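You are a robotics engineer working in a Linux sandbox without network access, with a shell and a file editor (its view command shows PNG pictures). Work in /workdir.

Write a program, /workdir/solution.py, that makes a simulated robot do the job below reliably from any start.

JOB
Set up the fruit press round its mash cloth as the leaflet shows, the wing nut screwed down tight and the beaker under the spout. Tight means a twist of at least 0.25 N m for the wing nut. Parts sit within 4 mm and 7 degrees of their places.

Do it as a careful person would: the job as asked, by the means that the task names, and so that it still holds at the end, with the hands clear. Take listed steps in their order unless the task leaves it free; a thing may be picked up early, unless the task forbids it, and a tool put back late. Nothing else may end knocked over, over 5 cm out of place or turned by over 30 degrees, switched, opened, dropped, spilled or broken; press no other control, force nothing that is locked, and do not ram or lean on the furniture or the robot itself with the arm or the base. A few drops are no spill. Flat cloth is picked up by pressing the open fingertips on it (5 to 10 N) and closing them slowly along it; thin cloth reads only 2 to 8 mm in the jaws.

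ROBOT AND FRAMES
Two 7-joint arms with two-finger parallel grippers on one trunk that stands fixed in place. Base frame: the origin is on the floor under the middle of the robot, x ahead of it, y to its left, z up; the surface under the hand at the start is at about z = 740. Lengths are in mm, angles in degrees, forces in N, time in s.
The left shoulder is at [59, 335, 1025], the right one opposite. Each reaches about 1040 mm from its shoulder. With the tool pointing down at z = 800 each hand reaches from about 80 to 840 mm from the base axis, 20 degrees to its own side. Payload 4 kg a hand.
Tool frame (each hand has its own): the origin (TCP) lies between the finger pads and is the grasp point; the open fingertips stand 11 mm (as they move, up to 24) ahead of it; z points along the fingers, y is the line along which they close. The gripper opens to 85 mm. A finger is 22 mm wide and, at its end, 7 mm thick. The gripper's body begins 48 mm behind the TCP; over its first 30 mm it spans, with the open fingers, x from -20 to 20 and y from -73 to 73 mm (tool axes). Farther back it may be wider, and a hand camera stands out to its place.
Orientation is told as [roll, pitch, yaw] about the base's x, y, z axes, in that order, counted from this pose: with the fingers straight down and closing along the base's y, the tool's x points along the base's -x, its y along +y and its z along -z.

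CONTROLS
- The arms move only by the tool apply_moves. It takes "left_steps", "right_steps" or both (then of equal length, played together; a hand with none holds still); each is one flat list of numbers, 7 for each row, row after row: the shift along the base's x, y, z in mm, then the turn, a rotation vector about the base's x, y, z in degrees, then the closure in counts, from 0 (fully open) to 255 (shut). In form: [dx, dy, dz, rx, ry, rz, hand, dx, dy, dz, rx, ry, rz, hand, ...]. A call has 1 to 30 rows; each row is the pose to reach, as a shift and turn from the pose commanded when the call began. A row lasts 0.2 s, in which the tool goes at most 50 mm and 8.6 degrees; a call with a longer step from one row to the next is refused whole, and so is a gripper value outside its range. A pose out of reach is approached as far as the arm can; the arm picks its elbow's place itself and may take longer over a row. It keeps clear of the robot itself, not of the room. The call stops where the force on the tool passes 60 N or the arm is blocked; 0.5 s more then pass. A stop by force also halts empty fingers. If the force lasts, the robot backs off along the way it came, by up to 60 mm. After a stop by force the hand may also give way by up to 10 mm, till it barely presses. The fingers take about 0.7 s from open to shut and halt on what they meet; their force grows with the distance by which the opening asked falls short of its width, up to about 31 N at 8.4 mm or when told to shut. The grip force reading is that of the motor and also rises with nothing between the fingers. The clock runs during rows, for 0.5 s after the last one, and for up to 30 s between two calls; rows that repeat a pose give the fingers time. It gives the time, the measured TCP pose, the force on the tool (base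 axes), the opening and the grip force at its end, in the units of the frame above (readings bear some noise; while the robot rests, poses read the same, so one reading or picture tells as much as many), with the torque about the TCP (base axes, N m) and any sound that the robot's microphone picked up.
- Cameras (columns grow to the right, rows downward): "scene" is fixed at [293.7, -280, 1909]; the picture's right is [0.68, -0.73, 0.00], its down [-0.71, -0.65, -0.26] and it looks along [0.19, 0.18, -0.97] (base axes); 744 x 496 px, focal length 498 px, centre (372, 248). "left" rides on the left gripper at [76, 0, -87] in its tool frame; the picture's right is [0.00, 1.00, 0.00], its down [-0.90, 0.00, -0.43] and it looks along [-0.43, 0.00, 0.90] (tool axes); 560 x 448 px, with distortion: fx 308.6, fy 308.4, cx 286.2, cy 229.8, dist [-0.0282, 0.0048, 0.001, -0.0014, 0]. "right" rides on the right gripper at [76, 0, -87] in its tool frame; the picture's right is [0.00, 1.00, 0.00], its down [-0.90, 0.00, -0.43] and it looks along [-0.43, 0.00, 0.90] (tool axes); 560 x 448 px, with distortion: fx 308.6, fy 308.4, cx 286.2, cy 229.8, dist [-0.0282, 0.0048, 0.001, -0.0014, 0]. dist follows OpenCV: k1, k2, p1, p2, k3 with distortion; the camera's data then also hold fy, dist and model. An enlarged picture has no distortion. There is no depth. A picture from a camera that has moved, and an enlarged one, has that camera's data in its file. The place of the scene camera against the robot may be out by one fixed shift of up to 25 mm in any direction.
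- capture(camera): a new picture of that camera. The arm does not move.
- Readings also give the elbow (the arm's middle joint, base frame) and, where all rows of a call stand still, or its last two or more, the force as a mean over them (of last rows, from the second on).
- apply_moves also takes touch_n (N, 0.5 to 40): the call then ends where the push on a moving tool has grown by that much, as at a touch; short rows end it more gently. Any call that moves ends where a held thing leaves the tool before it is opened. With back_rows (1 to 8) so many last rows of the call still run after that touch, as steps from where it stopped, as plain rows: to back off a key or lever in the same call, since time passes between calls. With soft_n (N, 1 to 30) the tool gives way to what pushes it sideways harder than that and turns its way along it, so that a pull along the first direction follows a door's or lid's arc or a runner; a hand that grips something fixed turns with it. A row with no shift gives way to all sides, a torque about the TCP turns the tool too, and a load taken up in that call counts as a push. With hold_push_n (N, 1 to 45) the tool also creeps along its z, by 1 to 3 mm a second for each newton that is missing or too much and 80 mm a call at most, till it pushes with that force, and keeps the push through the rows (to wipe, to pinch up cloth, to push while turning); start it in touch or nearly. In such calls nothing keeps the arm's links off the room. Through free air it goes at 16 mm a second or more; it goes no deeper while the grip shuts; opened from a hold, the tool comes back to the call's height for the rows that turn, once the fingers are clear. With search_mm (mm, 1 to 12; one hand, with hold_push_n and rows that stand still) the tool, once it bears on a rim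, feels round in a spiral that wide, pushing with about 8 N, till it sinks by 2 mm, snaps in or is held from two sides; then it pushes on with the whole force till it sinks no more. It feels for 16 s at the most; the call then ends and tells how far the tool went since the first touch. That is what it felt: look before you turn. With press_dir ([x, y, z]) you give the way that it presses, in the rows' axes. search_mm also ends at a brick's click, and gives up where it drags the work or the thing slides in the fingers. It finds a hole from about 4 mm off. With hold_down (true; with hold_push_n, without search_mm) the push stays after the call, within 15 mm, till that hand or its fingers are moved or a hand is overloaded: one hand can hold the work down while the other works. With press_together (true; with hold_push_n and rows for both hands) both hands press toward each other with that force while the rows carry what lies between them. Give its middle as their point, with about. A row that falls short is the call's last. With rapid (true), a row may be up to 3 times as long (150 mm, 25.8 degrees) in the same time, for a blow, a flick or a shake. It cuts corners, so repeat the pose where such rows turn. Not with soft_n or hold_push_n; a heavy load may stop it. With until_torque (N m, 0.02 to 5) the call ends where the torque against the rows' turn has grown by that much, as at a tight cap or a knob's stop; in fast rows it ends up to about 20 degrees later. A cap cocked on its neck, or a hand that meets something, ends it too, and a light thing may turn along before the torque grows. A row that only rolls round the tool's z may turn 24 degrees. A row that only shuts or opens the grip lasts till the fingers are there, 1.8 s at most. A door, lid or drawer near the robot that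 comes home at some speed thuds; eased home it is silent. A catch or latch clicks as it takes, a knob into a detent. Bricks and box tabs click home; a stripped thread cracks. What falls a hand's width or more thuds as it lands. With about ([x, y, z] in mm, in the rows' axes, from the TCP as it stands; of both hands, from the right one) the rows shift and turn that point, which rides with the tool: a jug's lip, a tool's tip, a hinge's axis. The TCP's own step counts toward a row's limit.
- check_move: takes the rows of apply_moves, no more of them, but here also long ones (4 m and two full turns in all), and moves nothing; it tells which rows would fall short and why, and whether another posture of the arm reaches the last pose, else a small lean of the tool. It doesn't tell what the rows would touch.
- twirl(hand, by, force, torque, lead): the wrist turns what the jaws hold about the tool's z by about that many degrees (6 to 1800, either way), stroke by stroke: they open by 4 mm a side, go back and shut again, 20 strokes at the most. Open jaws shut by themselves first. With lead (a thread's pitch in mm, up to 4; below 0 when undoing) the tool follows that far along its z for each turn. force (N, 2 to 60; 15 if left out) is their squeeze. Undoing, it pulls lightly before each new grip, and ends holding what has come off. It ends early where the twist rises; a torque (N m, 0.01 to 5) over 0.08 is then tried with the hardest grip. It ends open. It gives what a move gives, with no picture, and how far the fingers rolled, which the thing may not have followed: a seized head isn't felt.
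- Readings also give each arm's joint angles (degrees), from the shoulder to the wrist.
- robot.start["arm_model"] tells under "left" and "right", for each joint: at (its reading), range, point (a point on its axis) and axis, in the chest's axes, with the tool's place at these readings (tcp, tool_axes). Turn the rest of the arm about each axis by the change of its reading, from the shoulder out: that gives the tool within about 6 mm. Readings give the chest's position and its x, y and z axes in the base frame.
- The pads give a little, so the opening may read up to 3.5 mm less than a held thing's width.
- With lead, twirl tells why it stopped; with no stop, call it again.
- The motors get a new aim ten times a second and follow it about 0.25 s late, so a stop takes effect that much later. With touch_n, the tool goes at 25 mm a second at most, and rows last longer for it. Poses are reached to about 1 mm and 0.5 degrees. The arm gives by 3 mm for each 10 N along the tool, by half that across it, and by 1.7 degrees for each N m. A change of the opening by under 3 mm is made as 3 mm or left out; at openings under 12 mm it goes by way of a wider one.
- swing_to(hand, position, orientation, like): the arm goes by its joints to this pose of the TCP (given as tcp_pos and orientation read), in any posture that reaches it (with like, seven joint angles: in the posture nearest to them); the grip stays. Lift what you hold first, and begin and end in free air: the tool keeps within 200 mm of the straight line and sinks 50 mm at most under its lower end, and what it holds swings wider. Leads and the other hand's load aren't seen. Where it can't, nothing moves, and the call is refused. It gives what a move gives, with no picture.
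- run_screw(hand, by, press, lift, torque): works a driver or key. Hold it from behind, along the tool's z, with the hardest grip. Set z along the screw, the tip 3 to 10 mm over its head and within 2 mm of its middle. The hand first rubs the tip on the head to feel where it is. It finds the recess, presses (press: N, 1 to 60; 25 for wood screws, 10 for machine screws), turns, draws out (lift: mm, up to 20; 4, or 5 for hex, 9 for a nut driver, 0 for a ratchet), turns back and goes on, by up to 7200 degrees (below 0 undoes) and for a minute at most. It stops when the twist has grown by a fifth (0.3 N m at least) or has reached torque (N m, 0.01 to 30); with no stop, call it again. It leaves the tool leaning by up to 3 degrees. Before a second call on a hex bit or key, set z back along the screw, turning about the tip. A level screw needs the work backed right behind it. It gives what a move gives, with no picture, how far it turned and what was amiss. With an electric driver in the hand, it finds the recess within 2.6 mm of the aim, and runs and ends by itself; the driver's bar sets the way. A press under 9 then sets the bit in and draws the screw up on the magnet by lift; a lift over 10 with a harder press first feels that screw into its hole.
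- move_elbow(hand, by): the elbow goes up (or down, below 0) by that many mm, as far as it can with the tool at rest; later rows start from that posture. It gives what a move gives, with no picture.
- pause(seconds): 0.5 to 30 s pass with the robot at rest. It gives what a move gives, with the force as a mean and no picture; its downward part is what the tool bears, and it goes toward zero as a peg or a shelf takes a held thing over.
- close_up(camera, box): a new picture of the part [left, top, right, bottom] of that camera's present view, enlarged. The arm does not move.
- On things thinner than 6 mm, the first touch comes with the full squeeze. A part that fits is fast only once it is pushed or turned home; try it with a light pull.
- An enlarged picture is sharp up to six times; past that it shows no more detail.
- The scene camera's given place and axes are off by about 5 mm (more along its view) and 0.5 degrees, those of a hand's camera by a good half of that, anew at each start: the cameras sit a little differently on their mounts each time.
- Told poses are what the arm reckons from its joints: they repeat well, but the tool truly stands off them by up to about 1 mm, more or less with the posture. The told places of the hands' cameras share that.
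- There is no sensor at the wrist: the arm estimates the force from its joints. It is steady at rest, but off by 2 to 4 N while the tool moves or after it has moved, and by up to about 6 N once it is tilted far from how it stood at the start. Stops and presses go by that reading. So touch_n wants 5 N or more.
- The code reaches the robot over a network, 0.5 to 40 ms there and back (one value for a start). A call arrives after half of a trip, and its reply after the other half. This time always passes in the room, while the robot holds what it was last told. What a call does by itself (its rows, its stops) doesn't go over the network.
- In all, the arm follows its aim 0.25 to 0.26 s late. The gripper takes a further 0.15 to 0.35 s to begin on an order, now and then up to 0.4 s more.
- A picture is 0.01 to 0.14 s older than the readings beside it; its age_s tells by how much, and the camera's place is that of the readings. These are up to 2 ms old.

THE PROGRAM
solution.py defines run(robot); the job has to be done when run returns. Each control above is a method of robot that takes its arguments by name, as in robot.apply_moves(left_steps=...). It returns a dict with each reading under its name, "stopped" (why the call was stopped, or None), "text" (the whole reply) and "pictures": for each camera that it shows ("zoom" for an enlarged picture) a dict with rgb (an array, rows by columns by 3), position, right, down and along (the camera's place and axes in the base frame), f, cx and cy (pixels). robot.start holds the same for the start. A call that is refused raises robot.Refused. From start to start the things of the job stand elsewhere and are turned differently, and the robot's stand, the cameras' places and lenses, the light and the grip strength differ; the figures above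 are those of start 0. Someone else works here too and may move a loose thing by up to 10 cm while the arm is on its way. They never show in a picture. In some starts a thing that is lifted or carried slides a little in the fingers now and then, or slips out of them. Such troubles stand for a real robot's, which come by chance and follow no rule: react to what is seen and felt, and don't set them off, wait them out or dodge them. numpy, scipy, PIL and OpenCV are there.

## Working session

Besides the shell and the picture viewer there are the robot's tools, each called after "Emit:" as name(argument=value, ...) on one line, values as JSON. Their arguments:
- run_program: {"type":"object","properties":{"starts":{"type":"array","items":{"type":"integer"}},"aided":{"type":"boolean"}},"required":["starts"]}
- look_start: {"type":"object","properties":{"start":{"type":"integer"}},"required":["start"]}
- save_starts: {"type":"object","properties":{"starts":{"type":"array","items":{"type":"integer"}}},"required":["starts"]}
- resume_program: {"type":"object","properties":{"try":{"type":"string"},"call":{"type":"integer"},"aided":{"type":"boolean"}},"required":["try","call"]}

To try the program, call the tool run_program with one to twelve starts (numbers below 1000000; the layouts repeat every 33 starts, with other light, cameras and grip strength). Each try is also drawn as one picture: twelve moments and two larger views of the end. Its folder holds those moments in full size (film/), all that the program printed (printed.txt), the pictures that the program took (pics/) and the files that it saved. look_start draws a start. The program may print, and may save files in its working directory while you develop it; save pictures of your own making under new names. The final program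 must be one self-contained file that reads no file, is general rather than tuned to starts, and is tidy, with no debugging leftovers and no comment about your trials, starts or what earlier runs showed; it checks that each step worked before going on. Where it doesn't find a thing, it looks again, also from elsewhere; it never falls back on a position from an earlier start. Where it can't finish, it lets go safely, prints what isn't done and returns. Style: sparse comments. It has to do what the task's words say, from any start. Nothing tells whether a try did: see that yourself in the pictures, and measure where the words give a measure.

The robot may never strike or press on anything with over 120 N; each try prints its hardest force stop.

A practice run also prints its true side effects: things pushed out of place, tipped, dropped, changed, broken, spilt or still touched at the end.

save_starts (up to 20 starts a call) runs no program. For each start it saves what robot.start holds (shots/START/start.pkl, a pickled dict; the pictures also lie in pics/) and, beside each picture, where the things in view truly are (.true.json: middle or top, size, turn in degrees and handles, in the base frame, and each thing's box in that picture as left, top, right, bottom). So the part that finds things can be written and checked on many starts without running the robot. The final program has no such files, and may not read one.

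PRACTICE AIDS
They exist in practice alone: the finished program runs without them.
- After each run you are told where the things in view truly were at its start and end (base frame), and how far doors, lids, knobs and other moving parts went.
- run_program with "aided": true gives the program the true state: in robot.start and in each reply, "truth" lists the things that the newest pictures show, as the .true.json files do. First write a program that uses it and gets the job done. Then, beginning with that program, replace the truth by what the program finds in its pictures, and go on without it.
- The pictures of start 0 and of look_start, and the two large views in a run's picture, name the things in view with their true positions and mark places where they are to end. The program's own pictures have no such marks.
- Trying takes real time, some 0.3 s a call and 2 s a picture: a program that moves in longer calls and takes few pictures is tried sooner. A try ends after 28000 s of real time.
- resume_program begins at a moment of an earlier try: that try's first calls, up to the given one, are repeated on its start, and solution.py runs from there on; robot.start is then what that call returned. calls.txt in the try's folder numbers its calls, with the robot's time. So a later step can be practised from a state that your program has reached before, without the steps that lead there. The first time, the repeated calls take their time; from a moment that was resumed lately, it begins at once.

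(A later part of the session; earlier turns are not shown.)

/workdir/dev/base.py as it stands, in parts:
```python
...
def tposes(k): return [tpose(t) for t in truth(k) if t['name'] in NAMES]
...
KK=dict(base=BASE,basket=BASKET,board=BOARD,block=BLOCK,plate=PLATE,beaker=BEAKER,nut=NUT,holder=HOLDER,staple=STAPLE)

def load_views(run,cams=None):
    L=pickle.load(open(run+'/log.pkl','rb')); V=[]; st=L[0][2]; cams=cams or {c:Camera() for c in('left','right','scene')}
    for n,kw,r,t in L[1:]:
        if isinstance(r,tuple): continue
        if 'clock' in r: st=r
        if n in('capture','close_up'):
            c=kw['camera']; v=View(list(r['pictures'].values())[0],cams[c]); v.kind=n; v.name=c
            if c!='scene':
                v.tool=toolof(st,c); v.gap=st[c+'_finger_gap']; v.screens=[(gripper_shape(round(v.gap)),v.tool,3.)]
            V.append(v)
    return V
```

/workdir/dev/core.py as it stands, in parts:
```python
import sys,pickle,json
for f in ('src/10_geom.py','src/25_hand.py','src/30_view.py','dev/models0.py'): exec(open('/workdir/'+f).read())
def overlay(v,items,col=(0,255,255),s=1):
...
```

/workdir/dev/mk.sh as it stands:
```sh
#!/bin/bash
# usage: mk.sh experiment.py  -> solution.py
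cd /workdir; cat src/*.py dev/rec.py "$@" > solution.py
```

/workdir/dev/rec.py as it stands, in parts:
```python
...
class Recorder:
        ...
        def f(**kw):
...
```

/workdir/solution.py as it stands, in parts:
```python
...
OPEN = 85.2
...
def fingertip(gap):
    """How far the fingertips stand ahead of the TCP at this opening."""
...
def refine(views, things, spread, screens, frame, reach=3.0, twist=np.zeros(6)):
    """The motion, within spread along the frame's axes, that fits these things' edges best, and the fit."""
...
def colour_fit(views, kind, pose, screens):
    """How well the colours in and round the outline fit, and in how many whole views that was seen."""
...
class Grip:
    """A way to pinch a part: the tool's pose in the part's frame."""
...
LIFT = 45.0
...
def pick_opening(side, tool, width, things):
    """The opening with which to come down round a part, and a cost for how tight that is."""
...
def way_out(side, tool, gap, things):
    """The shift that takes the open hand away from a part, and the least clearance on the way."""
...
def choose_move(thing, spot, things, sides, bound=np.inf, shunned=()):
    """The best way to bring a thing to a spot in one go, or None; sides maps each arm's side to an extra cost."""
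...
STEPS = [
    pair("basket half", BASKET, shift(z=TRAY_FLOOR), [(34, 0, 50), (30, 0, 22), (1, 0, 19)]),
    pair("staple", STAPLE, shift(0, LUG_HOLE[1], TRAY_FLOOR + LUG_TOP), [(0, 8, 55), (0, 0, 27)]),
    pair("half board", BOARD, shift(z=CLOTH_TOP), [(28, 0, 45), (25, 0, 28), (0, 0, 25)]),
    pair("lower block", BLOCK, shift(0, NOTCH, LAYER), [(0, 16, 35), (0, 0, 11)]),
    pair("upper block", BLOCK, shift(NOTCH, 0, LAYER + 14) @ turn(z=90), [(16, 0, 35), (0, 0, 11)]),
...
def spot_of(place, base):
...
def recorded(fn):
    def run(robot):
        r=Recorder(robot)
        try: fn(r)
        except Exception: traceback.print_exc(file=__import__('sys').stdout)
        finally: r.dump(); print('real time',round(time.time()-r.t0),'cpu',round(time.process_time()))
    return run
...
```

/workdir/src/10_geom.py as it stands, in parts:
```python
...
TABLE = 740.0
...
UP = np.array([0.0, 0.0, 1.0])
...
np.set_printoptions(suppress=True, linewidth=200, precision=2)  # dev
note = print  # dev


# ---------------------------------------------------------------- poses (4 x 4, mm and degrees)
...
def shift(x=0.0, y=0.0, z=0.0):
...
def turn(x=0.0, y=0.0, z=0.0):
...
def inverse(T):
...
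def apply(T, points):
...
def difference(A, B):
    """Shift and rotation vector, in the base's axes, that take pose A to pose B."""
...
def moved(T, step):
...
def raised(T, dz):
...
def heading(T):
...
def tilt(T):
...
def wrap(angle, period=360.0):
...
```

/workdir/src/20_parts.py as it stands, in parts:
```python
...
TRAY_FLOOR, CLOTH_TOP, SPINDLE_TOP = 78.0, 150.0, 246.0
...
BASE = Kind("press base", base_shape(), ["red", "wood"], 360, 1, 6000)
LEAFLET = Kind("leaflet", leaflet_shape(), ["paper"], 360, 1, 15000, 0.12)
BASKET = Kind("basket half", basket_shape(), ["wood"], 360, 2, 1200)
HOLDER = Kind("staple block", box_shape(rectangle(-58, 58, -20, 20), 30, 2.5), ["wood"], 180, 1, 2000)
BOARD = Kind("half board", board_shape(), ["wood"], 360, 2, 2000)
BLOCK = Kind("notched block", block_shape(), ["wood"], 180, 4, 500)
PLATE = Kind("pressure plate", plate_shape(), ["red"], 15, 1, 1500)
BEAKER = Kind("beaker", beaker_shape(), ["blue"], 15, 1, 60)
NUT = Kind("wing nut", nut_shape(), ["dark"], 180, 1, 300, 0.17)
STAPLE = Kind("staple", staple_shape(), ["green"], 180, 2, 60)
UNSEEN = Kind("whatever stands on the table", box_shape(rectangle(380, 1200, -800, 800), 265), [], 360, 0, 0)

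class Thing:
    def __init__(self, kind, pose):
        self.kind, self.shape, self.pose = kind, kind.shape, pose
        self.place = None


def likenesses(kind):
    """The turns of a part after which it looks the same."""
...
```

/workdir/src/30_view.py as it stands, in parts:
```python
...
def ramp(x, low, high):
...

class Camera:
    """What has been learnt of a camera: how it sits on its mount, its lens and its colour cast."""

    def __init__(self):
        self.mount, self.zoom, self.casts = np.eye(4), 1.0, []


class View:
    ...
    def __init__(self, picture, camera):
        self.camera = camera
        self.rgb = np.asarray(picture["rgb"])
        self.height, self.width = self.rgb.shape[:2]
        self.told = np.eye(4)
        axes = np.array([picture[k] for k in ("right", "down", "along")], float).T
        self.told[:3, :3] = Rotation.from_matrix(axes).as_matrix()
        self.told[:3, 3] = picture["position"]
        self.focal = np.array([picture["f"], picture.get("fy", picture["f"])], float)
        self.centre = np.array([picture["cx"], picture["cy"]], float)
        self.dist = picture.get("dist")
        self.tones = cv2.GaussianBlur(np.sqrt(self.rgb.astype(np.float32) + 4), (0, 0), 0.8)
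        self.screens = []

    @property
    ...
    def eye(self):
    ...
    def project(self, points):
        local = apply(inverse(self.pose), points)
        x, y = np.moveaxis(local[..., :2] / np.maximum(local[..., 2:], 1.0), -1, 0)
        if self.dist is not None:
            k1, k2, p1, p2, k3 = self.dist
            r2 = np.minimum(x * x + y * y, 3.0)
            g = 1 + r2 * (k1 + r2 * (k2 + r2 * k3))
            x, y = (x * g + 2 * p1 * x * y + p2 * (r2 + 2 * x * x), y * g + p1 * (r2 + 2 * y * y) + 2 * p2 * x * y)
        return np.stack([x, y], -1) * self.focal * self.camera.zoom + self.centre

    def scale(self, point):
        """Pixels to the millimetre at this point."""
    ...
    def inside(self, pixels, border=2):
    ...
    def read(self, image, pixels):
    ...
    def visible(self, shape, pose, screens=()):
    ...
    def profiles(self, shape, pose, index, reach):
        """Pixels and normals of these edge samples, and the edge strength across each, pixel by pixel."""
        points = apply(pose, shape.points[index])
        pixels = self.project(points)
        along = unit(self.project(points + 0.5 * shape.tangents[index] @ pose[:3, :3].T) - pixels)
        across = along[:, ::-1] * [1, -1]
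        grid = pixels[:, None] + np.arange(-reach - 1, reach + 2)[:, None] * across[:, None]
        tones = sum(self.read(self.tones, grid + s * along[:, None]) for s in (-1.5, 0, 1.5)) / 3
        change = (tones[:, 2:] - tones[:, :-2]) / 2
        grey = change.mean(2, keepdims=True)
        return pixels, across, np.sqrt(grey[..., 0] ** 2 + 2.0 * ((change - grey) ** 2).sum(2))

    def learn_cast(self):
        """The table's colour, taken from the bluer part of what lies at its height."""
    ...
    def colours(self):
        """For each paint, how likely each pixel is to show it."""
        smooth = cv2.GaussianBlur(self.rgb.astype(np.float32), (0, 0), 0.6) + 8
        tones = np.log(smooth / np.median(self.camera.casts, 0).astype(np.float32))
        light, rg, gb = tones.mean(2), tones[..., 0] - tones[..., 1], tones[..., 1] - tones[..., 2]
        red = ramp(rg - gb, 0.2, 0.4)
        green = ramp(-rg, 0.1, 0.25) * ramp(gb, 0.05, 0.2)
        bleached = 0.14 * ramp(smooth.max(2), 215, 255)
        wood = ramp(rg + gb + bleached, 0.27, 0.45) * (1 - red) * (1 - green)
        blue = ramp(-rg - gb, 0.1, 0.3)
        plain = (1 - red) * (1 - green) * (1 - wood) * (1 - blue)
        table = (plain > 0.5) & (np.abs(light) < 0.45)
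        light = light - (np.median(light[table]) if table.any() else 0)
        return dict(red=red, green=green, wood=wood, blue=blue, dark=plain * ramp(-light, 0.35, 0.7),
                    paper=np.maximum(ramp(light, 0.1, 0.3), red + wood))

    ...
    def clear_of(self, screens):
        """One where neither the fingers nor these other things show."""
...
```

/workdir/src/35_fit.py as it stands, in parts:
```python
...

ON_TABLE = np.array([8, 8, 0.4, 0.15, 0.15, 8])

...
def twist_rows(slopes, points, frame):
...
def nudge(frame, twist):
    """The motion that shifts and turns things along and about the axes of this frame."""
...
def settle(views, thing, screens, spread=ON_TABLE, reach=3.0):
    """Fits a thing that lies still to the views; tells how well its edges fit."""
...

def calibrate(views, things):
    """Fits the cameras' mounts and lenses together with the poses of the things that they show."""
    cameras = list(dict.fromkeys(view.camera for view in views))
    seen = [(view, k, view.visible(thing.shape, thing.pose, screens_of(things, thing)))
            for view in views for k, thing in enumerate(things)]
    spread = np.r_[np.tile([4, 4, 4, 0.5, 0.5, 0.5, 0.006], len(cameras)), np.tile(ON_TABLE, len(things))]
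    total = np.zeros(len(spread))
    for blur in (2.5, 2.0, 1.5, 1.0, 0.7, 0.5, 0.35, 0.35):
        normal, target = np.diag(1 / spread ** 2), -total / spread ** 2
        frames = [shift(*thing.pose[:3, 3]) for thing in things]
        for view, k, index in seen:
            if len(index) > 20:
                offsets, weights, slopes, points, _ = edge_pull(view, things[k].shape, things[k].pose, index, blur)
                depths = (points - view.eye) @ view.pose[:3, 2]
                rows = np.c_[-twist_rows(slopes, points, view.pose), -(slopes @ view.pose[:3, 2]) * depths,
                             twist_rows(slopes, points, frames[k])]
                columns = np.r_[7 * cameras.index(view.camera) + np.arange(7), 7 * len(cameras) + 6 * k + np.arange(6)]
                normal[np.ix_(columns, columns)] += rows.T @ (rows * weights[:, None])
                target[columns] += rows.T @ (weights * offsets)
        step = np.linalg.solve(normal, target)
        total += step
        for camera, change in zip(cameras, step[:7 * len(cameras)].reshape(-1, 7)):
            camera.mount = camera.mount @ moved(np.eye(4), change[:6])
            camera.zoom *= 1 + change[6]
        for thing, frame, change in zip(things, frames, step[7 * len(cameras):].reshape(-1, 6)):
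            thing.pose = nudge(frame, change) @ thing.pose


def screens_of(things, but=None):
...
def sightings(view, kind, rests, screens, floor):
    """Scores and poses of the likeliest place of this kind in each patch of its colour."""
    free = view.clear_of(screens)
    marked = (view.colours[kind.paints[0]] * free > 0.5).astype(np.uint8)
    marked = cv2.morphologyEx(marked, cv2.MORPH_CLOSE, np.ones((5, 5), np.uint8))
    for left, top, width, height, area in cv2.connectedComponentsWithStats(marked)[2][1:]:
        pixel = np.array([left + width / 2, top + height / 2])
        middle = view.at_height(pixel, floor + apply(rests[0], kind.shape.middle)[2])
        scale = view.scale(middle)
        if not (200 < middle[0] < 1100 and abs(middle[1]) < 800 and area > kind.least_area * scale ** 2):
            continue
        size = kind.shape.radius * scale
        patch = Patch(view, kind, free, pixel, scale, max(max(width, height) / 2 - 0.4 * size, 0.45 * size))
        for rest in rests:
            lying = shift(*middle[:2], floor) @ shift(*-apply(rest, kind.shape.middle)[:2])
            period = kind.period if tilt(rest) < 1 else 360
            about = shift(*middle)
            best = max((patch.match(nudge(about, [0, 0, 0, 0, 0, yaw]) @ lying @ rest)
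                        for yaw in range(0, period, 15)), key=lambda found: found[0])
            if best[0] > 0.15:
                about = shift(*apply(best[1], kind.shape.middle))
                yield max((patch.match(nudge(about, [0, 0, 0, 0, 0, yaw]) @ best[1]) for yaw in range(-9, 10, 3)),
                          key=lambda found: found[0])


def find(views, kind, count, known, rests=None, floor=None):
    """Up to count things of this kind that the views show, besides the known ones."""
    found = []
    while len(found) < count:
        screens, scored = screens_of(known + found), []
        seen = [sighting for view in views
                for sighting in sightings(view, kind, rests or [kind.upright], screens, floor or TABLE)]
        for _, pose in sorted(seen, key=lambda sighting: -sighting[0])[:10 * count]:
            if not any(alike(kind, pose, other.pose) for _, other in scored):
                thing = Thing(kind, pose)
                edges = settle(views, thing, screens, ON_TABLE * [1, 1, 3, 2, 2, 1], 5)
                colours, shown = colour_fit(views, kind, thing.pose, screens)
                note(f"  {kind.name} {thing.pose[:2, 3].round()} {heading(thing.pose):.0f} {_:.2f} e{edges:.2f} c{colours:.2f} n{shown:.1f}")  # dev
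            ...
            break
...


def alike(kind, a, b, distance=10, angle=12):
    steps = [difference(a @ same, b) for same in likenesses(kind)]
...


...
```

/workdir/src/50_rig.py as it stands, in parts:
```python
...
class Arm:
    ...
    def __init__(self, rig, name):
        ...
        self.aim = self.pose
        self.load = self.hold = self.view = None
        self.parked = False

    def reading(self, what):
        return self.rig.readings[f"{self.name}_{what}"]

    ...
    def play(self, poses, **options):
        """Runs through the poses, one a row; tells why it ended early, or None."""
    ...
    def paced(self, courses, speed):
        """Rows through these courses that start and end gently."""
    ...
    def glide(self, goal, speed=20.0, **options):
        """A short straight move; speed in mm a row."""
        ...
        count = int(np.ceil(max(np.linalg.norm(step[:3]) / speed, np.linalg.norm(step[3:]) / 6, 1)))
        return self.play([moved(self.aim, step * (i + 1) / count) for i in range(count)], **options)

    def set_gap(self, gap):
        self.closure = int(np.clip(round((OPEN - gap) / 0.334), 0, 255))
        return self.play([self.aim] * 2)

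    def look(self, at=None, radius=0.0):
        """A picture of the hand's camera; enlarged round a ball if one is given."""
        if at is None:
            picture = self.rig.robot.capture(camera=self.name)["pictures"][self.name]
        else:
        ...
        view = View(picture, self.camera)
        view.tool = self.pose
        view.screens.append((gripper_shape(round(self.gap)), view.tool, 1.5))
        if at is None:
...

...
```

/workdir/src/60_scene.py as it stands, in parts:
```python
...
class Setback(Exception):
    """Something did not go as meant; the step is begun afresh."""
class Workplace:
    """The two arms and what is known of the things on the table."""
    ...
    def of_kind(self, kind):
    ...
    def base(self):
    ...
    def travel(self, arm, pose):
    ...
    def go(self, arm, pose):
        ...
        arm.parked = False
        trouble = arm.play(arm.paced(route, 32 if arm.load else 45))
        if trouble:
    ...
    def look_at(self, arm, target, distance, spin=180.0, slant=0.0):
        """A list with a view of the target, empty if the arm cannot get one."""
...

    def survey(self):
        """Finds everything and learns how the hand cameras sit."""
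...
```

View /tmp/a.png

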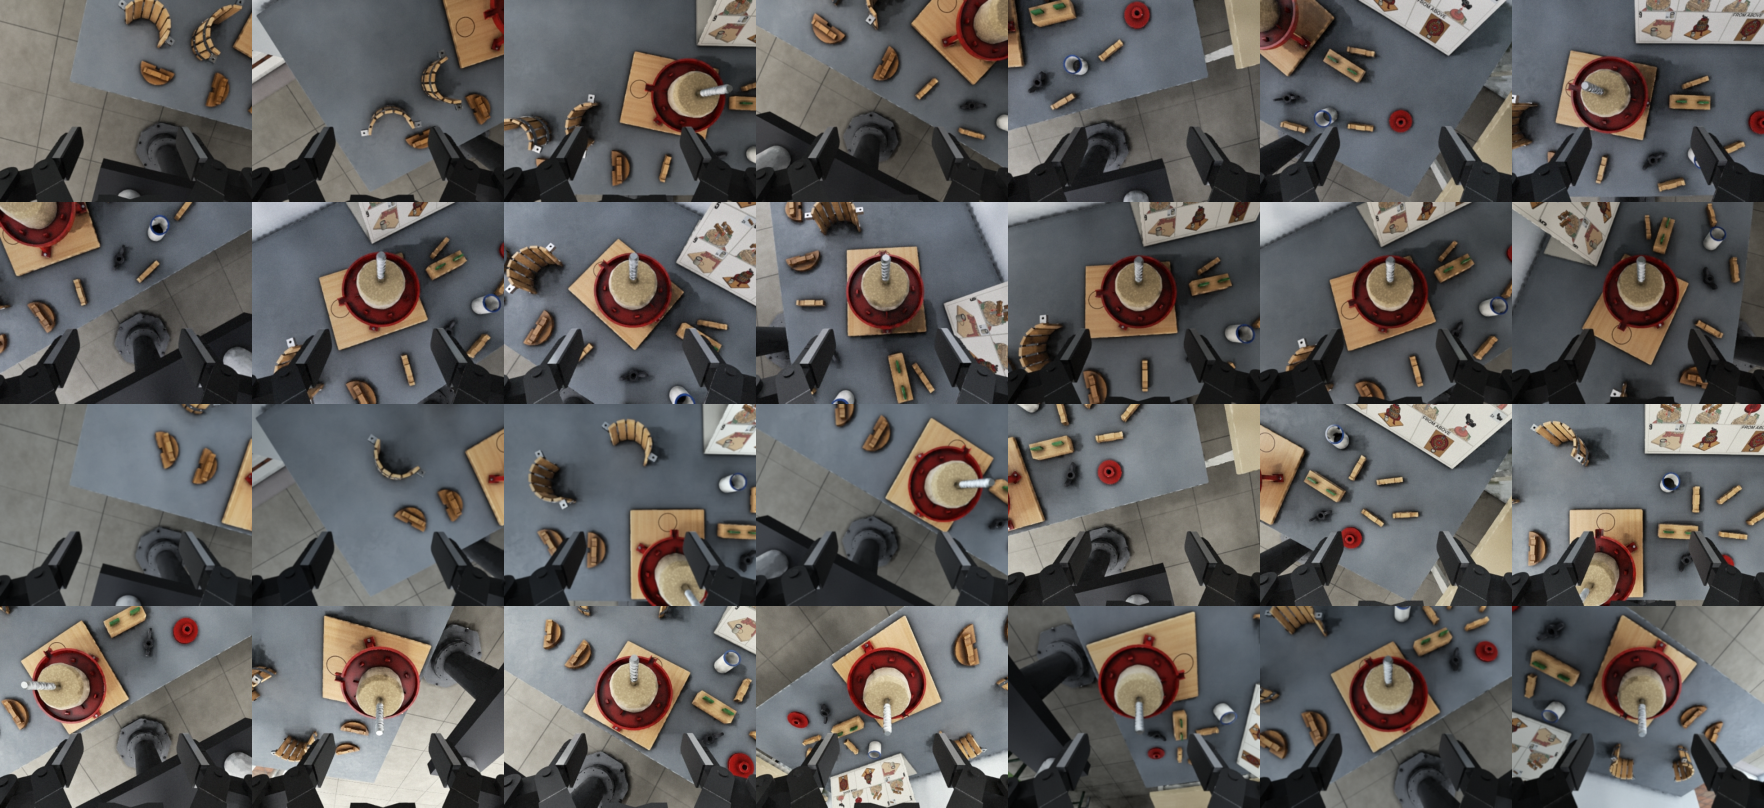

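```bash
cd /workdir; python - <<'EOF'
import re
p='src/30_view.py'; s=open(p).read()
s=s.replace('''    """What has been learnt of a camera: how it sits on its mount, its lens and its colour cast."""

    def __init__(self):
        self.mount, self.zoom, self.casts = np.eye(4), 1.0, []
''','''    """What has been learnt of a camera: how it sits on its mount, where the tool is, and its colour cast."""

    def __init__(self):
        self.mount, self.tool_offsets, self.casts = np.eye(4), [], []

    @property
    def tool(self):
        first = self.tool_offsets[0]
        return moved(first, np.mean([difference(first, offset) for offset in self.tool_offsets[:8]], 0))
''')
s=s.replace("* self.focal * self.camera.zoom + self.centre","* self.focal + self.centre")
s=s.replace("        self.screens = []\n","        self.screens, self.edge_cache = [], {}\n")
s=s.replace('''        change = (tones[:, 2:] - tones[:, :-2]) / 2
        grey = change.mean(2, keepdims=True)
        return pixels, across, np.sqrt(grey[..., 0] ** 2 + 2.0 * ((change - grey) ** 2).sum(2))
''','''        return pixels, across, contrast((tones[:, 2:] - tones[:, :-2]) / 2)

    def edge_maps(self, tolerance):
        """For eight directions, how surely an edge runs that way within this many pixels."""
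        if 0 not in self.edge_cache:
            dx, dy = (cv2.Sobel(self.tones, cv2.CV_32F, *order) / 8 for order in ((1, 0), (0, 1)))
            angles = np.arange(8, dtype=np.float32) * np.float32(np.pi / 8)
            strength = np.array([contrast(dy * np.cos(a) - dx * np.sin(a)) for a in angles])
            self.edge_cache[0] = ramp(strength, 0.08, 0.6) * (strength / (strength.max(0) + 1e-6)) ** 6
        if tolerance not in self.edge_cache:
            disc = cv2.getStructuringElement(cv2.MORPH_ELLIPSE, (2 * tolerance + 1,) * 2)
            self.edge_cache[tolerance] = np.array([cv2.GaussianBlur(cv2.dilate(m, disc), (0, 0), 0.6 * tolerance)
                                                   for m in self.edge_cache[0]])
        return self.edge_cache[tolerance]
''')
s=s.replace('''class Camera:''','''def contrast(change):
    """The size of a change of colour, with hue counting for more than brightness."""
    grey = change.mean(-1, keepdims=True)
    return np.sqrt(grey[..., 0] ** 2 + 2.0 * ((change - grey) ** 2).sum(-1))


class Camera:''')
s=s.replace('''        return dict(red=red, green=green, wood=wood, blue=blue, dark=plain * ramp(-light, 0.35, 0.7),
''','''        share, around = (cv2.blur(image, (91, 91)) for image in (plain, plain * light))
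        dark = plain * ramp(np.minimum(around / (share + 0.01), 0) - light, 0.2, 0.55)
        return dict(red=red, green=green, wood=wood, blue=blue, dark=dark,
''')
open(p,'w').write(s)

p='src/35_fit.py'; s=open(p).read()
s=s.replace("ON_TABLE = np.array([8, 8, 0.4, 0.15, 0.15, 8])","ON_TABLE = np.array([8, 8, 0.1, 0.03, 0.03, 8])")
s=s.replace("cameras' mounts and lenses together","cameras' mounts together")
s=s.replace("np.tile([4, 4, 4, 0.5, 0.5, 0.5, 0.006], len(cameras))","np.tile([3, 3, 5, 0.4, 0.4, 0.4], len(cameras))")
s=s.replace('''                depths = (points - view.eye) @ view.pose[:3, 2]
                rows = np.c_[-twist_rows(slopes, points, view.pose), -(slopes @ view.pose[:3, 2]) * depths,
                             twist_rows(slopes, points, frames[k])]
                columns = np.r_[7 * cameras.index(view.camera) + np.arange(7), 7 * len(cameras) + 6 * k + np.arange(6)]
''','''                rows = np.c_[-twist_rows(slopes, points, view.pose), twist_rows(slopes, points, frames[k])]
                columns = (6 * np.array([[cameras.index(view.camera)], [len(cameras) + k]]) + np.arange(6)).ravel()
''')
s=s.replace('''        for camera, change in zip(cameras, step[:7 * len(cameras)].reshape(-1, 7)):
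            camera.mount = camera.mount @ moved(np.eye(4), change[:6])
            camera.zoom *= 1 + change[6]
        for thing, frame, change in zip(things, frames, step[7 * len(cameras):].reshape(-1, 6)):
''','''        for camera, change in zip(cameras, step.reshape(-1, 6)):
            camera.mount = camera.mount @ moved(np.eye(4), change)
        for thing, frame, change in zip(things, frames, step.reshape(-1, 6)[len(cameras):]):
''')
s=s.replace("for blur in (2.5, 2.0, 1.5, 1.0, 0.7, 0.5, 0.35, 0.35):","for blur in (3.5, 2.5, 2.0, 1.5, 1.0, 0.7, 0.5, 0.35, 0.35):")
s=s.replace('''def calibrate(views, things):''','''def sweep(views, shape, poses, axes, extent, step, screens):
    """Of these poses, shifted by up to extent along two axes, the one whose edges fit the views best."""
    offsets = np.arange(-extent, extent + 0.1, step)
    shifts = np.stack(np.meshgrid(offsets, offsets), -1).reshape(-1, 2) @ axes
    found = []
    for pose in poses:
        total, count = np.zeros(len(shifts)), 20
        for view in views:
            index = view.visible(shape, pose, screens)
            index = index[::1 + len(index) // 200]
            if len(index):
                points = apply(pose, shape.points[index])
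                along = view.project(points + 0.5 * shape.tangents[index] @ pose[:3, :3].T) - view.project(points)
                ways = np.round(np.arctan2(along[:, 1], along[:, 0]) * 8 / np.pi).astype(int) % 8
                maps = view.edge_maps(int(np.clip(0.6 * step * view.scale(apply(pose, shape.middle)), 1, 8)))
                pixels = view.project(points + shifts[:, None]).clip(0, [view.width - 1, view.height - 1]).astype(int)
                total, count = total + maps[ways, pixels[..., 1], pixels[..., 0]].sum(1), count + len(index)
        found.append((total.max() / count, shift(*shifts[total.argmax()]) @ pose))
    return max(found, key=lambda entry: entry[0])[1]


def sweep_table(views, thing, screens, extent, angle):
    about = shift(*apply(thing.pose, thing.shape.middle))
    poses = [nudge(about, [0, 0, 0, 0, 0, yaw]) @ thing.pose for yaw in range(-angle, angle + 1, 6)]
    thing.pose = sweep(views, thing.shape, poses, np.eye(3)[:2], extent, 2.0, screens)


def calibrate(views, things):''')
s=s.replace("if not (200 < middle[0] < 1100","if not (280 < middle[0] < 1100")
s=s.replace('''                edges = settle(views, thing, screens, ON_TABLE * [1, 1, 3, 2, 2, 1], 5)
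''','''                if kind is NUT:
                    sweep_table(views, thing, screens, 14, 24)
                edges = settle(views, thing, screens, reach=2 if kind is NUT else 5)
''')
s=s.replace('''def alike(kind''','''def find_leaflet(views, known):
    """The leaflet, by the foot of its sheet in a plan of the table pieced together from the views."""
    grid = np.moveaxis(np.mgrid[620:1120:4, -800:800:4, TABLE:TABLE + 1][..., 0], 0, -1)
    total, count = np.zeros(grid.shape[:2]), 0.5
    for view in views:
        pixels = view.project(grid)
        free = view.read(view.clear_of(screens_of(known)), pixels) * view.inside(pixels)
        total, count = total + free * (2 * view.read(view.colours["paper"], pixels) - 1), count + free
    plan = (total / count).astype(np.float32)
    pattern = np.zeros((61, 141), np.float32)
    pattern[24:36, 9:132] = -1
    pattern[30:36, 17:124] = 1
    found = []
    for yaw in range(-30, 31, 2):
        turned = cv2.warpAffine(pattern, cv2.getRotationMatrix2D((70, 30), yaw, 1), pattern.shape[::-1])
        scores = cv2.filter2D(plan, -1, turned, borderType=cv2.BORDER_CONSTANT)
        place = grid[np.unravel_index(scores.argmax(), scores.shape)]
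        found.append((scores.max(), shift(*place) @ turn(z=yaw)))
    leaflet = Thing(LEAFLET, max(found, key=lambda entry: entry[0])[1])
    fit = settle(views, leaflet, screens_of(known), reach=7)
    note(f"  leaflet {leaflet.pose[:2, 3].round()} {heading(leaflet.pose):.0f} {max(f[0] for f in found):.0f} e{fit:.2f}")  # dev
    return [leaflet] if fit > 0.3 else []


def alike(kind''')
open(p,'w').write(s)
EOF
sed -i 's/^def load_views(run,cams=None):/def load_views(run,cams=None):/' dev/base.py
cat > dev/t_find.py <<'EOF'
exec(open('/workdir/dev/base.py').read())
for k in map(int,sys.argv[1:]):
    views=load_views(f'runs/009_start{k}'); t0=time.time()
    for v in views: v.learn_cast()
    quiet=lambda *a:None
    note=quiet
    things=find(views[:8],BASE,1,[]); calibrate(views,things)
    note=print
    things+=find_leaflet(views,things)
    for kind in (BASKET, HOLDER, BOARD, PLATE, BLOCK, BEAKER, NUT):
        note=print if kind is NUT else quiet
        things += find(views, kind, kind.count, things)
    calibrate(views,[t for t in things if t.kind is not LEAFLET])
    print(k,len(things),time.time()-t0,[difference(np.eye(4),c.mount) for c in dict.fromkeys(v.camera for v in views)])
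    for n,T in tposes(k):
        c=[min((difference(T@s,t.pose) for s in likenesses(t.kind)),key=lambda d:np.abs(d).sum()) for t in things if t.kind is KK[n]]
        if n!='staple': print('   ',n,min(c,key=lambda d:np.abs(d).sum())[[0,1,5]].round(1) if c else None,end='')
    print()
EOF
python dev/t_find.py 1 2 10 11
```

```text
  leaflet [ 920. -309.] -0 1264 e0.82
  wing nut [ 553. -147.] 127 0.69 e0.54 c0.52 n7.4
  wing nut [714. 253.] 102 0.59 e0.28 c0.09 n0.2
  wing nut [ 418. -228.] 128 0.47 e0.13 c0.05 n5.0
  wing nut [ 949. -528.] 164 0.47 e0.23 c0.28 n0.1
  wing nut [677. 273.] 143 0.47 e0.33 c0.30 n0.3
  wing nut [715. 249.] 106 0.46 e0.34 c0.18 n0.1
  wing nut [419.  -0.] 48 0.46 e0.11 c0.04 n4.8
1 14 25.020759344100952 [array([-0.79, -1.87, -5.89,  0.11, -0.18,  0.04]), array([-0.84,  0.1 ,  4.54, -0.03,  0.25,  0.23])]
    base [ 0.  -0.6  0.4]    basket [ 0.4 -0.8 -0.4]    basket [ 1.1 -0.5  0.2]    board [ 1.2 -0.3 -0.5]    board [1.2 0.7 0.1]    block [ 1.  -0.4 -0.1]    block [ 0.6 -1.   0.2]    block [ 0.5 -0.4 -0.3]    block [-0.5 -0.9 -0.7]    plate [-0.  -1.1  1.8]    beaker [-0.2 -1.1  0.4]    nut [-0.2 -1.1  0.1]    holder [ 0.3 -1.2 -0.6]
  leaflet [ 808. -245.] -4 1035 e0.62
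  wing nut [ 612. -306.] 90 0.72 e0.61 c0.63 n6.0
  wing nut [571. 242.] 56 0.55 e0.29 c0.19 n0.2
  wing nut [ 317. -190.] 132 0.52 e0.11 c0.06 n6.0
  wing nut [ 830. -476.] 131 0.48 e0.21 c0.42 n0.5
  wing nut [620. 241.] 127 0.46 e0.25 c0.32 n0.7
  wing nut [589. 240.] 33 0.45 e0.25 c0.25 n0.6
  wing nut [588. 239.] 33 0.44 e0.26 c0.26 n0.6
2 14 25.199803590774536 [array([-1.2 , -0.15,  1.86,  0.08, -0.21,  0.2 ]), array([-0.62, -2.76, -0.85,  0.07,  0.15, -0.2 ])]
    base [0.4 0.  0.5]    basket [-0.7 -0.3  0.2]    basket [-0.8  1.  -0.6]    board [-0.4  0.  -0. ]    board [-0.4  0.  -0.2]    block [0.3 0.3 0.6]    block [ 0.8  1.  -0.1]    block [0.7 0.  0.1]    block [0.4 0.3 0.5]    plate [ 0.4 -0.1 -2.4]    beaker [ 1.6  0.8 -5.1]    nut [1.2 0.5 0.2]    holder [ 0.9  0.7 -0. ]
  leaflet [ 805. -233.] -4 1192 e0.71
  wing nut [ 732. -257.] 14 0.72 e0.53 c0.52 n8.9
  wing nut [ 200. -330.] 97 0.62 e0.19 c0.18 n2.7
  wing nut [663. 182.] 124 0.58 e0.34 c0.38 n0.1
  wing nut [ 640. -430.] 29 0.53 e0.32 c0.11 n0.0
  wing nut [657. 178.] 135 0.51 e0.30 c0.20 n0.4
10 14 22.77667999267578 [array([ 0.26, -1.01, -4.19,  0.03, -0.15, -0.03]), array([ 0.42,  2.06,  0.31, -0.18, -0.19, -0.03])]
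    base [-0.4  0.2 -0.2]    basket [-0.5 -0.4  0.1]    basket [ 0.7  0.2 -0.3]    board [-0.2 -0.2  0.8]    board [-0.1  0.   0.6]    block [-0.4  0.7  0.7]    block [0.  0.1 0. ]    block [-0.3  0.7 -0.4]    block [-0.1  0.5  0.6]    plate [-0.4  0.   2.8]    beaker [-0.2 -0.2  0.9]    nut [-0.4  0.4 -0.5]    holder [ 0.1  0.  -0.4]
  leaflet [ 905. -331.] 0 1130 e0.67
  wing nut [ 565. -251.] 143 0.74 e0.49 c0.54 n9.5
  wing nut [918.  58.] -3 0.55 e0.25 c0.19 n1.0
  wing nut [888.  57.] -17 0.51 e0.27 c0.45 n1.1
  wing nut [934.  63.] 84 0.50 e0.20 c0.35 n0.7
  wing nut [416. 188.] 46 0.44 e0.09 c0.05 n7.7
11 14 25.292147397994995 [array([-2.33, -1.35,  1.03,  0.13,  0.06, -0.17]), array([-1.09, -1.92, -2.53,  0.04, -0.19, -0.05])]
    base [-0.2 -0.7 -0.3]    basket [-0.5 -0.  -0.3]    basket [-0.2 -1.   0.1]    board [ 0.3 -1.3 -0.2]    board [-0.4 -1.   0.1]    block [-0.1 -1.2 -0.2]    block [-0.3 -0.9  0.4]    block [-0.2 -1.  -0.4]    block [-0.3 -0.2 -0.1]    plate [-0.6 -0.8 -1.7]    beaker [ 0.  -1.1  5. ]    nut [ 0.1 -1.  -0.5]    holder [-0.3 -1.3 -0.2]
```

```bash
cd /workdir; python - <<'EOF'
p='src/50_rig.py'; s=open(p).read()
s=s.replace('''        view.tool = self.pose
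        view.screens''','''        self.camera.tool_offsets.append(inverse(view.told) @ self.pose)
        view.tool = view.told @ self.camera.tool
        view.screens''')
s=s.replace('''        return self.play([moved(self.aim, step * (i + 1) / count) for i in range(count)], **options)

    def set_gap(self, gap):
        self.closure = int(np.clip(round((OPEN - gap) / 0.334), 0, 255))
        return self.play([self.aim] * 2)
''','''        return self.play([moved(self.aim, step * (i + 1) / count) for i in range(count)] + [goal], **options)

    def ask_gap(self, gap):
        """The opening that goes with the next rows."""
        self.closure = int(np.clip(round((OPEN - gap) / 0.334), 0, 255))

    def set_gap(self, gap):
        self.ask_gap(gap)
        return self.play([self.aim] * 2)
''')
s=s.replace("        self.load = self.hold = self.view = None\n","        self.load = self.hold = self.grasp = self.grip = self.view = None\n")
open(p,'w').write(s)

p='src/60_scene.py'; s=open(p).read()
i=s.index("    def survey(self):")
s=s[:i]+'''    def table_views(self, variant=0):
        views = []
        for arm in self.arms.values():
            for x, y, spin in ((470, 440, 180), (750, 400, 130), (790, 110, 200), (470, 130, 250)):
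                spin = 180 + arm.side * wrap(spin - 180 + 110 * variant, 280)
                views += self.look_at(arm, (x, arm.side * y, TABLE), 450, spin, 12 * (variant % 3))
        for view in views:
            view.learn_cast()
        return views

    def base_views(self, arms):
        return [view for arm in arms for spin in (100, 0, -100)
                for view in self.look_at(arm, self.base.pose[:3, 3] + 110 * UP, 330, 180 + arm.side * spin, 25)]

    def missing(self, kind):
        return kind.count - len(self.of_kind(kind))

    def find_loose(self, views):
        for kind in LOOSE:
            self.things += find(views, kind, self.missing(kind), self.solid_things)
        for holder, x in itertools.product(self.of_kind(HOLDER), (-32, 32)):
            staple = Thing(STAPLE, holder.pose @ shift(x, 0, 30.3))
            free = not any(alike(STAPLE, staple.pose, other.pose) for other in self.of_kind(STAPLE))
            if self.missing(STAPLE) and free and colour_fit(views, STAPLE, staple.pose, screens_of(self.solid_things))[0] > 0.3:
                self.things.append(staple)

    def survey(self):
        """Finds everything and learns how the hand cameras sit."""
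        views = []
        for variant in range(3):
            views += self.table_views(variant)
            self.things += find(views, BASE, 1, [])
            if not self.missing(BASE):
                break
        else:
            raise Setback("the press base is not in sight")
        views += self.base_views(self.rig.arms[::-1])
        calibrate(views, [self.base])
        self.things += find_leaflet(views, self.solid_things)
        self.find_loose(views)
        calibrate(views, [thing for thing in self.solid_things if thing.kind not in (LEAFLET, STAPLE)])
        for variant in (1, 2):
            if any(self.missing(kind) for kind in (LEAFLET, STAPLE, *LOOSE)):
                views = self.table_views(variant)
                self.things += find_leaflet(views, self.solid_things) if self.missing(LEAFLET) else []
                self.find_loose(views)
        self.things = self.solid_things
        for arm in self.arms.values():  # dev
            note(arm.name, difference(np.eye(4), arm.camera.mount))  # dev
        for thing in self.things:  # dev
            note(thing.kind.name, thing.pose[:3, 3].round(1), round(heading(thing.pose), 1), round(tilt(thing.pose), 2))  # dev


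'''
s=s.replace('''    @property
    def solid_things''','''    @property
    def assembly(self):
        return [thing for thing in self.things if thing.kind is BASE or thing.place]

    @property
    def solid_things''')
s=s.replace("trouble = arm.play(arm.paced(route, 32 if arm.load else 45))","trouble = arm.play(arm.paced(route, 32 if arm.load else 45) + [pose])")
open(p,'w').write(s)

p='src/20_parts.py'; s=open(p).read()
s=s.replace('''

class Thing:''','''LOOSE = (BASKET, HOLDER, BOARD, PLATE, BLOCK, BEAKER, NUT)


class Thing:''')
s=s.replace('["dark"], 180, 1, 300, 0.17)','["dark"], 180, 1, 300, 0.18)')
open(p,'w').write(s)

p='src/10_geom.py'; s=open(p).read()
s=s.replace("note = print  # dev\n","note = print  # dev\nsketch = mark = lambda *a, **k: None  # dev\n")
open(p,'w').write(s)
EOF
cat > src/70_handle.py <<'EOF'
# ---------------------------------------------------------------- taking parts and putting them down

HELD = np.array([1.5, 1.0, 1.5, 1.0, 3.0, 1.5])
STEADY = np.array([2.5, 2.5, 1.5, 0.2, 0.2, 1.0])
SEATED = np.array([2.0, 2.0, 2.0, 3.0, 3.0, 3.0])


class Handler(Workplace):
    def pictures(self, arm, thing):
        """The hand's view, and an enlarged one as well if the thing is small."""
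        views = [arm.look()]
        if thing.kind is STAPLE:
            pose = views[0].tool @ arm.hold if thing is arm.load else thing.pose
            views.append(arm.look(apply(pose, (0, 0, -12)), 32))
        return views

    def confirm(self, arm, thing):
        """Fits a thing that is about to be taken to a fresh view; raises if it is not there."""
        views, screens = self.pictures(arm, thing), screens_of(self.things, thing)
        before = thing.pose
        fit = settle(views, thing, screens, ON_TABLE * [0.4, 0.4, 3, 3, 3, 0.5], 2.5)
        colours, _ = colour_fit(views[:1], thing.kind, thing.pose, screens)
        note(f"confirm {thing.kind.name} {difference(before, thing.pose)} e{fit:.2f} c{colours:.2f}")  # dev
        sketch(views, [thing], "confirm")  # dev
        if fit < 0.3 or colours < (0.05 if thing.kind is NUT else 0.3):
            thing.pose = before
            raise Setback(f"the {thing.kind.name} is not where it was")
        return views[0]

    def take(self, thing, move):
        arm, grip = self.arms[move.side], move.grip
        on_thing = inverse(thing.pose) @ move.source @ grip.pose
        arm.ask_gap(pick_opening(arm.side, thing.pose @ on_thing, grip.width, self.things)[1])
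        self.travel(arm, raised(thing.pose @ on_thing, LIFT))
        view = self.confirm(arm, thing)
        aim = thing.pose @ on_thing @ inverse(view.tool) @ arm.aim
        if arm.glide(raised(aim, 32), 8) or arm.glide(aim, 5, touch_n=8):
            raise Setback(f"the fingers met something beside the {thing.kind.name}")
        arm.set_gap(grip.width - 3.5 if thing.kind is BEAKER else 0)
        note(f"  gripped gap {arm.gap} of {grip.width} force {arm.force} off {difference(aim, arm.pose)}")  # dev
        if not -4.5 < arm.gap - grip.width < 3:
            raise Setback(f"the fingers did not close on the {thing.kind.name}")
        thing.pose = move.source = thing.pose @ on_thing @ inverse(grip.pose)
        arm.load, arm.grip, arm.hold, arm.grasp = thing, grip, inverse(grip.pose), inverse(grip.pose)
        if arm.glide(raised(aim, 25), 5) or arm.glide(raised(aim, LIFT), 10):
            raise Setback(f"the {thing.kind.name} did not come up")
        self.check_hold(arm, self.pictures(arm, thing))

    def check_hold(self, arm, views):
        """Measures anew how the load sits in the fingers, in which it may have slid."""
        thing, tool, screens = arm.load, views[0].tool, screens_of(self.things, arm.load)
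        pads = tool @ shift(z=fingertip(arm.gap) - 6)
        swung = [nudge(pads, [0, 0, 0, 0, angle, 0]) @ tool @ arm.grasp for angle in range(-30, 31, 5)]
        slid = sweep(views[:1], thing.shape, swung, tool[:3, [0, 2]].T, 14, 2.0, screens)
        options = []
        for thing.pose, spread, doubt in ((tool @ arm.grasp, HELD, 0), (slid, 2 * HELD, 0.04)):
            motion, fit = refine(views, [thing], spread, screens, pads, 2.0)
            options.append((fit - doubt, motion @ thing.pose))
        fit, thing.pose = max(options, key=lambda option: option[0])
        arm.hold = inverse(tool) @ thing.pose
        note(f"  hold {difference(np.eye(4), arm.hold @ arm.grip.pose)} e{options[0][0]:.2f}/{options[1][0]:.2f} gap {arm.gap} f {arm.force}")  # dev
        if fit < 0.2 or arm.gap < arm.grip.width - 4.5:
            raise Setback(f"the {thing.kind.name} is not in the fingers")
        if np.abs(difference(np.eye(4), arm.hold @ inverse(arm.grasp))).max() > 2.5:
            arm.grasp = arm.hold

    def check_assembly(self, views, but=None):
        """The base's pose as these views show it; the map follows any shift over the table."""
        parts = [thing for thing in self.assembly if thing is not but]
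        frame = self.base.pose @ shift(z=CLOTH_TOP)
        motion, fit = refine(views, parts, STEADY, screens_of([t for t in self.things if t not in parts]), frame, 2.5)
        seen = motion @ self.base.pose
        step = difference(frame, motion @ frame)
        note(f"  assembly {step} e{fit:.2f}")  # dev
        if fit < 0.25:
            raise Setback("the press is not where it was")
        level = moved(frame, step * [1, 1, 0, 0, 0, 1]) @ inverse(frame)
        for thing in parts:
            thing.pose = level @ thing.pose
        return seen

    def sight(self, arm, goal, place):
        """The aim that would bring the load to its goal, as the hand's camera now sees the two."""
        views = self.pictures(arm, arm.load)
        self.check_hold(arm, views)
        if place:
            goal = self.check_assembly(views) @ goal
        sketch(views, self.assembly + [arm.load], "sight")  # dev
        return goal @ inverse(arm.load.pose) @ arm.aim

    def line_up(self, arm, seat, offset, goal, place):
        """Corrects the aim just above the seat; the arm repeats best when it comes from above."""
        for attempt in range(3):
            seat = self.sight(arm, goal, place)
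            above = shift(*offset) @ seat
            error = difference(arm.aim @ arm.hold, above @ arm.hold)
            note(f"  line up {error}")  # dev
            if np.abs(error * [1, 1, 0.3, 0.6, 0.6, 0.6]).max() < 0.35 or attempt == 2:
                return seat
            arm.play([raised(above, dz) for dz in (5, 5, 2.5, 0, 0)])

    def lower(self, arm, seat):
        """Lowers the load till it bears; tells how far above the seat that was."""
        lag = arm.pose[2, 3] - arm.aim[2, 3]
        heights = [*np.arange(7.0, arm.aim[2, 3] - seat[2, 3], 3.5)[::-1], 5, 3, 1, -0.5, -2, -2]
        stopped = arm.play([raised(seat, dz) for dz in heights], touch_n=8)
        note(f"  lowered: {stopped} left {arm.pose[2, 3] - lag - seat[2, 3]:.1f} force {arm.force}")  # dev
        return arm.pose[2, 3] - lag - seat[2, 3]

    def put(self, arm, spot, goal, place=None):
        thing = arm.load
        self.travel(arm, shift(*spot.way_in[0]) @ goal @ inverse(arm.hold))
        if place:
            goal = inverse(self.base.pose) @ goal
        seat = self.sight(arm, goal, place)
        for offset in spot.way_in[1:]:
            if arm.glide(shift(*offset) @ seat, 5, touch_n=10):
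                raise Setback(f"the {thing.kind.name} met something on its way in")
        for miss in ((0, 0), (1, 0), (-1, 0), (0, 1), (0, -1)):
            seat = self.line_up(arm, seat, spot.way_in[-1], goal, place)
            mark("lower")  # dev
            if self.lower(arm, shift(*miss) @ seat) < 2:
                break
            arm.glide(raised(shift(*spot.way_in[-1]) @ seat, 5), 5)
            arm.glide(shift(*spot.way_in[-1]) @ seat, 3)
        else:
            raise Setback(f"the {thing.kind.name} does not go into its place")
        note("  seat error", difference(arm.aim @ arm.hold, self.sight(arm, goal, place) @ arm.hold))  # dev
        thing.pose = self.base.pose @ goal if place else goal
        if thing.kind is not NUT:
            self.let_go(arm, spot.slack)

    def let_go(self, arm, slack):
        arm.set_gap(arm.grip.width + 2 * slack)
        arm.load = None
        way = way_out(arm.side, arm.pose, arm.gap, self.things)[1]
        note(f"  let go: gap {arm.gap} force {arm.force} way {way}")  # dev
        start = arm.aim
        if arm.play([shift(*(share * way)) @ start for share in (0.04, 0.1, 0.18, 0.3, 0.45, 0.65, 0.85, 1, 1)]):
            raise Setback("the hand was caught on its way out")

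    def verify(self, arm, thing, place):
        """Looks how a part sits; tells its shift and turn from its place."""
        views = self.pictures(arm, thing)
        seen = self.check_assembly(views, thing)
        fit = settle(views, thing, screens_of(self.things, thing), SEATED, 2.5)
        sketch(views, self.assembly + [thing], "verify")  # dev
        local = inverse(seen) @ thing.pose
        thing.pose = self.base.pose @ local
        error = min((difference(place.pose @ same, local) for same in likenesses(thing.kind)), key=np.linalg.norm)
        note(f"VERIFY {place.name} {error} e{fit:.2f}")  # dev
        return error


EOF
cat > src/80_job.py <<'EOF'
# ---------------------------------------------------------------- the job

class Job(Handler):
    def open_places(self, step):
        return [place for place in step if not any(thing.place is place for thing in self.things)]

    def choose(self, places):
        """The next part, place and move, such that the step's other place is also served well."""
        parts = [thing for thing in self.of_kind(places[0].kind) if not thing.place]
        if not parts:
            raise Setback(f"no {places[0].name} is in sight")
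        sides = {side: 0.2 * arm.parked for side, arm in self.arms.items()}
        moves = {(thing, place): choose_move(thing, spot_of(place, self.base.pose), self.things, sides)
                 for thing in parts for place in places}
        costs = {pair: move.cost if move else 12.0 for pair, move in moves.items()}
        pairs = min((list(zip(chosen, order)) for chosen in itertools.permutations(parts, min(len(parts), len(places)))
                     for order in itertools.permutations(places)), key=lambda pairs: sum(costs[pair] for pair in pairs))
        thing, place = min(pairs, key=costs.get)
        return thing, place, moves[thing, place]

    def serve(self, places):
        thing, place, move = self.choose(places)
        if move is None:
            raise Setback("no move")
        arm = self.arms[move.side]
        note(f"=== {place.name} {arm.name} cost {move.cost:.1f} width {move.grip.width} lean {180 - tilt(move.source @ move.grip.pose):.0f} clock {self.rig.readings['clock']}")  # dev
        self.take(thing, move)
        self.put(arm, spot_of(place, self.base.pose), move.target, place)
        if thing.kind is NUT:
            mark("nut")  # dev
            raise Setback("nut")
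        self.verify(arm, thing, place)
        thing.place = place

    def work(self):
        for step in STEPS:
            while self.open_places(step):
                mark("step")  # dev
                self.serve(self.open_places(step))
EOF
cat > dev/rec.py <<'EOF'
import pickle, time, traceback, os, base64, zlib, sys
class Recorder:
    def __init__(s, robot):
        s._r=robot; s.start=robot.start; s.Refused=robot.Refused; s.log=[('start',{},robot.start,0)]; s.t0=time.time(); s.n=0
    def __getattr__(s, name):
        def f(**kw):
            s.n+=1
            try: r=getattr(s._r,name)(**kw)
            except s.Refused as e:
                s.log.append((name,kw,('refused',str(e)),time.time()-s.t0)); raise
            s.log.append((name,kw,r,time.time()-s.t0)); return r
        return f
    def dump(s): pickle.dump(s.log,open('log.pkl','wb'))
KINDS={k.name:k for k in (BASE,LEAFLET,BASKET,HOLDER,BOARD,BLOCK,PLATE,BEAKER,NUT,STAPLE,UNSEEN)}
PLACES=[p for st in STEPS for p in st]
DEV={'job':None,'marks':{},'rec':None}
def state_of(job):
    T=job.things
    arms={a.name:dict(closure=a.closure,aim=a.aim,hold=a.hold,grasp=a.grasp,parked=a.parked,load=T.index(a.load) if a.load in T else None,
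        grip=a.grip and (a.grip.pose,a.grip.width,a.grip.cost),camera=dict(a.camera.__dict__)) for a in job.rig.arms}
    return pickle.dumps(dict(things=[(t.kind.name,t.pose,PLACES.index(t.place) if t.place else None) for t in T],arms=arms,readings={k:v for k,v in job.rig.readings.items() if k!='pictures'}))
def restore(job,blob):
    st=pickle.loads(blob); job.things=[]
    for n,T,p in st['things']:
        t=Thing(KINDS[n],T); t.place=None if p is None else PLACES[p]; job.things.append(t)
    job.rig.readings=st['readings']
    for a in job.rig.arms:
        d=dict(st['arms'][a.name]); a.camera.__dict__.update(d.pop('camera')); l=d.pop('load'); g=d.pop('grip')
        a.__dict__.update(d); a.load=None if l is None else job.things[l]; a.grip=g and Grip(*g)
def _note(*a):
    with open('notes.txt','a') as f: print(f"[{DEV['rec'].n}]",*a,file=f)
def _mark(name):
    if DEV['job'] is not None:
        DEV['marks'][DEV['rec'].n]=(name,state_of(DEV['job'])); _note('MARK',name)
def _sketch(views,things,name):
    for j,v in enumerate(views):
        s=1.5; im=cv2.resize(v.rgb,None,fx=s,fy=s,interpolation=cv2.INTER_CUBIC)
        for k,t in enumerate(things):
            idx=v.visible(t.shape,t.pose,screens_of(things,t))
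            for q in v.project(apply(t.pose,t.shape.points[idx]))*s-0.5:
                cv2.circle(im,(int(q[0]*16),int(q[1]*16)),12,(255,255,0) if k==len(things)-1 else (0,255,255),-1,cv2.LINE_AA,4)
        cv2.imwrite(f"sk_{DEV['rec'].n:03d}_{name}{j}.jpg",im[...,::-1],[1,88])
def recorded(fn):
    def run(robot):
        global note,mark,sketch
        r=DEV['rec']=Recorder(robot); r.n=globals().get('FIRST_CALL',0); note,mark,sketch=_note,_mark,_sketch
        init=Workplace.__init__
        def spy(self,robot):
            if 'STATE' in globals(): robot.start=dict(pickle.loads(zlib.decompress(base64.b64decode(STATE)))['readings'])
            init(self,robot); DEV['job']=self
            if 'STATE' in globals(): restore(self,zlib.decompress(base64.b64decode(STATE)))
        Workplace.__init__=spy
        try: fn(r)
        except Exception: traceback.print_exc(file=sys.stdout); _note(traceback.format_exc())
        finally:
            r.dump(); pickle.dump(DEV['marks'],open('marks.pkl','wb')); print('calls',r.n,'real time',round(time.time()-r.t0),'cpu',round(time.process_time()))
    return run
EOF
cat > dev/e3.py <<'EOF'
def exp(robot):
    job=Job(robot)
    if 'STATE' not in globals(): job.survey()
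    job.work()
run=recorded(exp)
EOF
cat > dev/res.py <<'EOF'
# usage: res.py RUNDIR CALL exp.py -> solution.py that resumes from that mark
import sys,pickle,base64,zlib,subprocess
run,call,exp=sys.argv[1],int(sys.argv[2]),sys.argv[3]
m=pickle.load(open(run+'/marks.pkl','rb'))
subprocess.run(['/workdir/dev/mk.sh',exp])
open('/workdir/solution.py','a').write(f"\nFIRST_CALL={call}\nSTATE={base64.b64encode(zlib.compress(m[call][1]))!r}\n")
print(m[call][0])
EOF
dev/mk.sh dev/e3.py; python -c "import solution"
```

```text
(no output)
```

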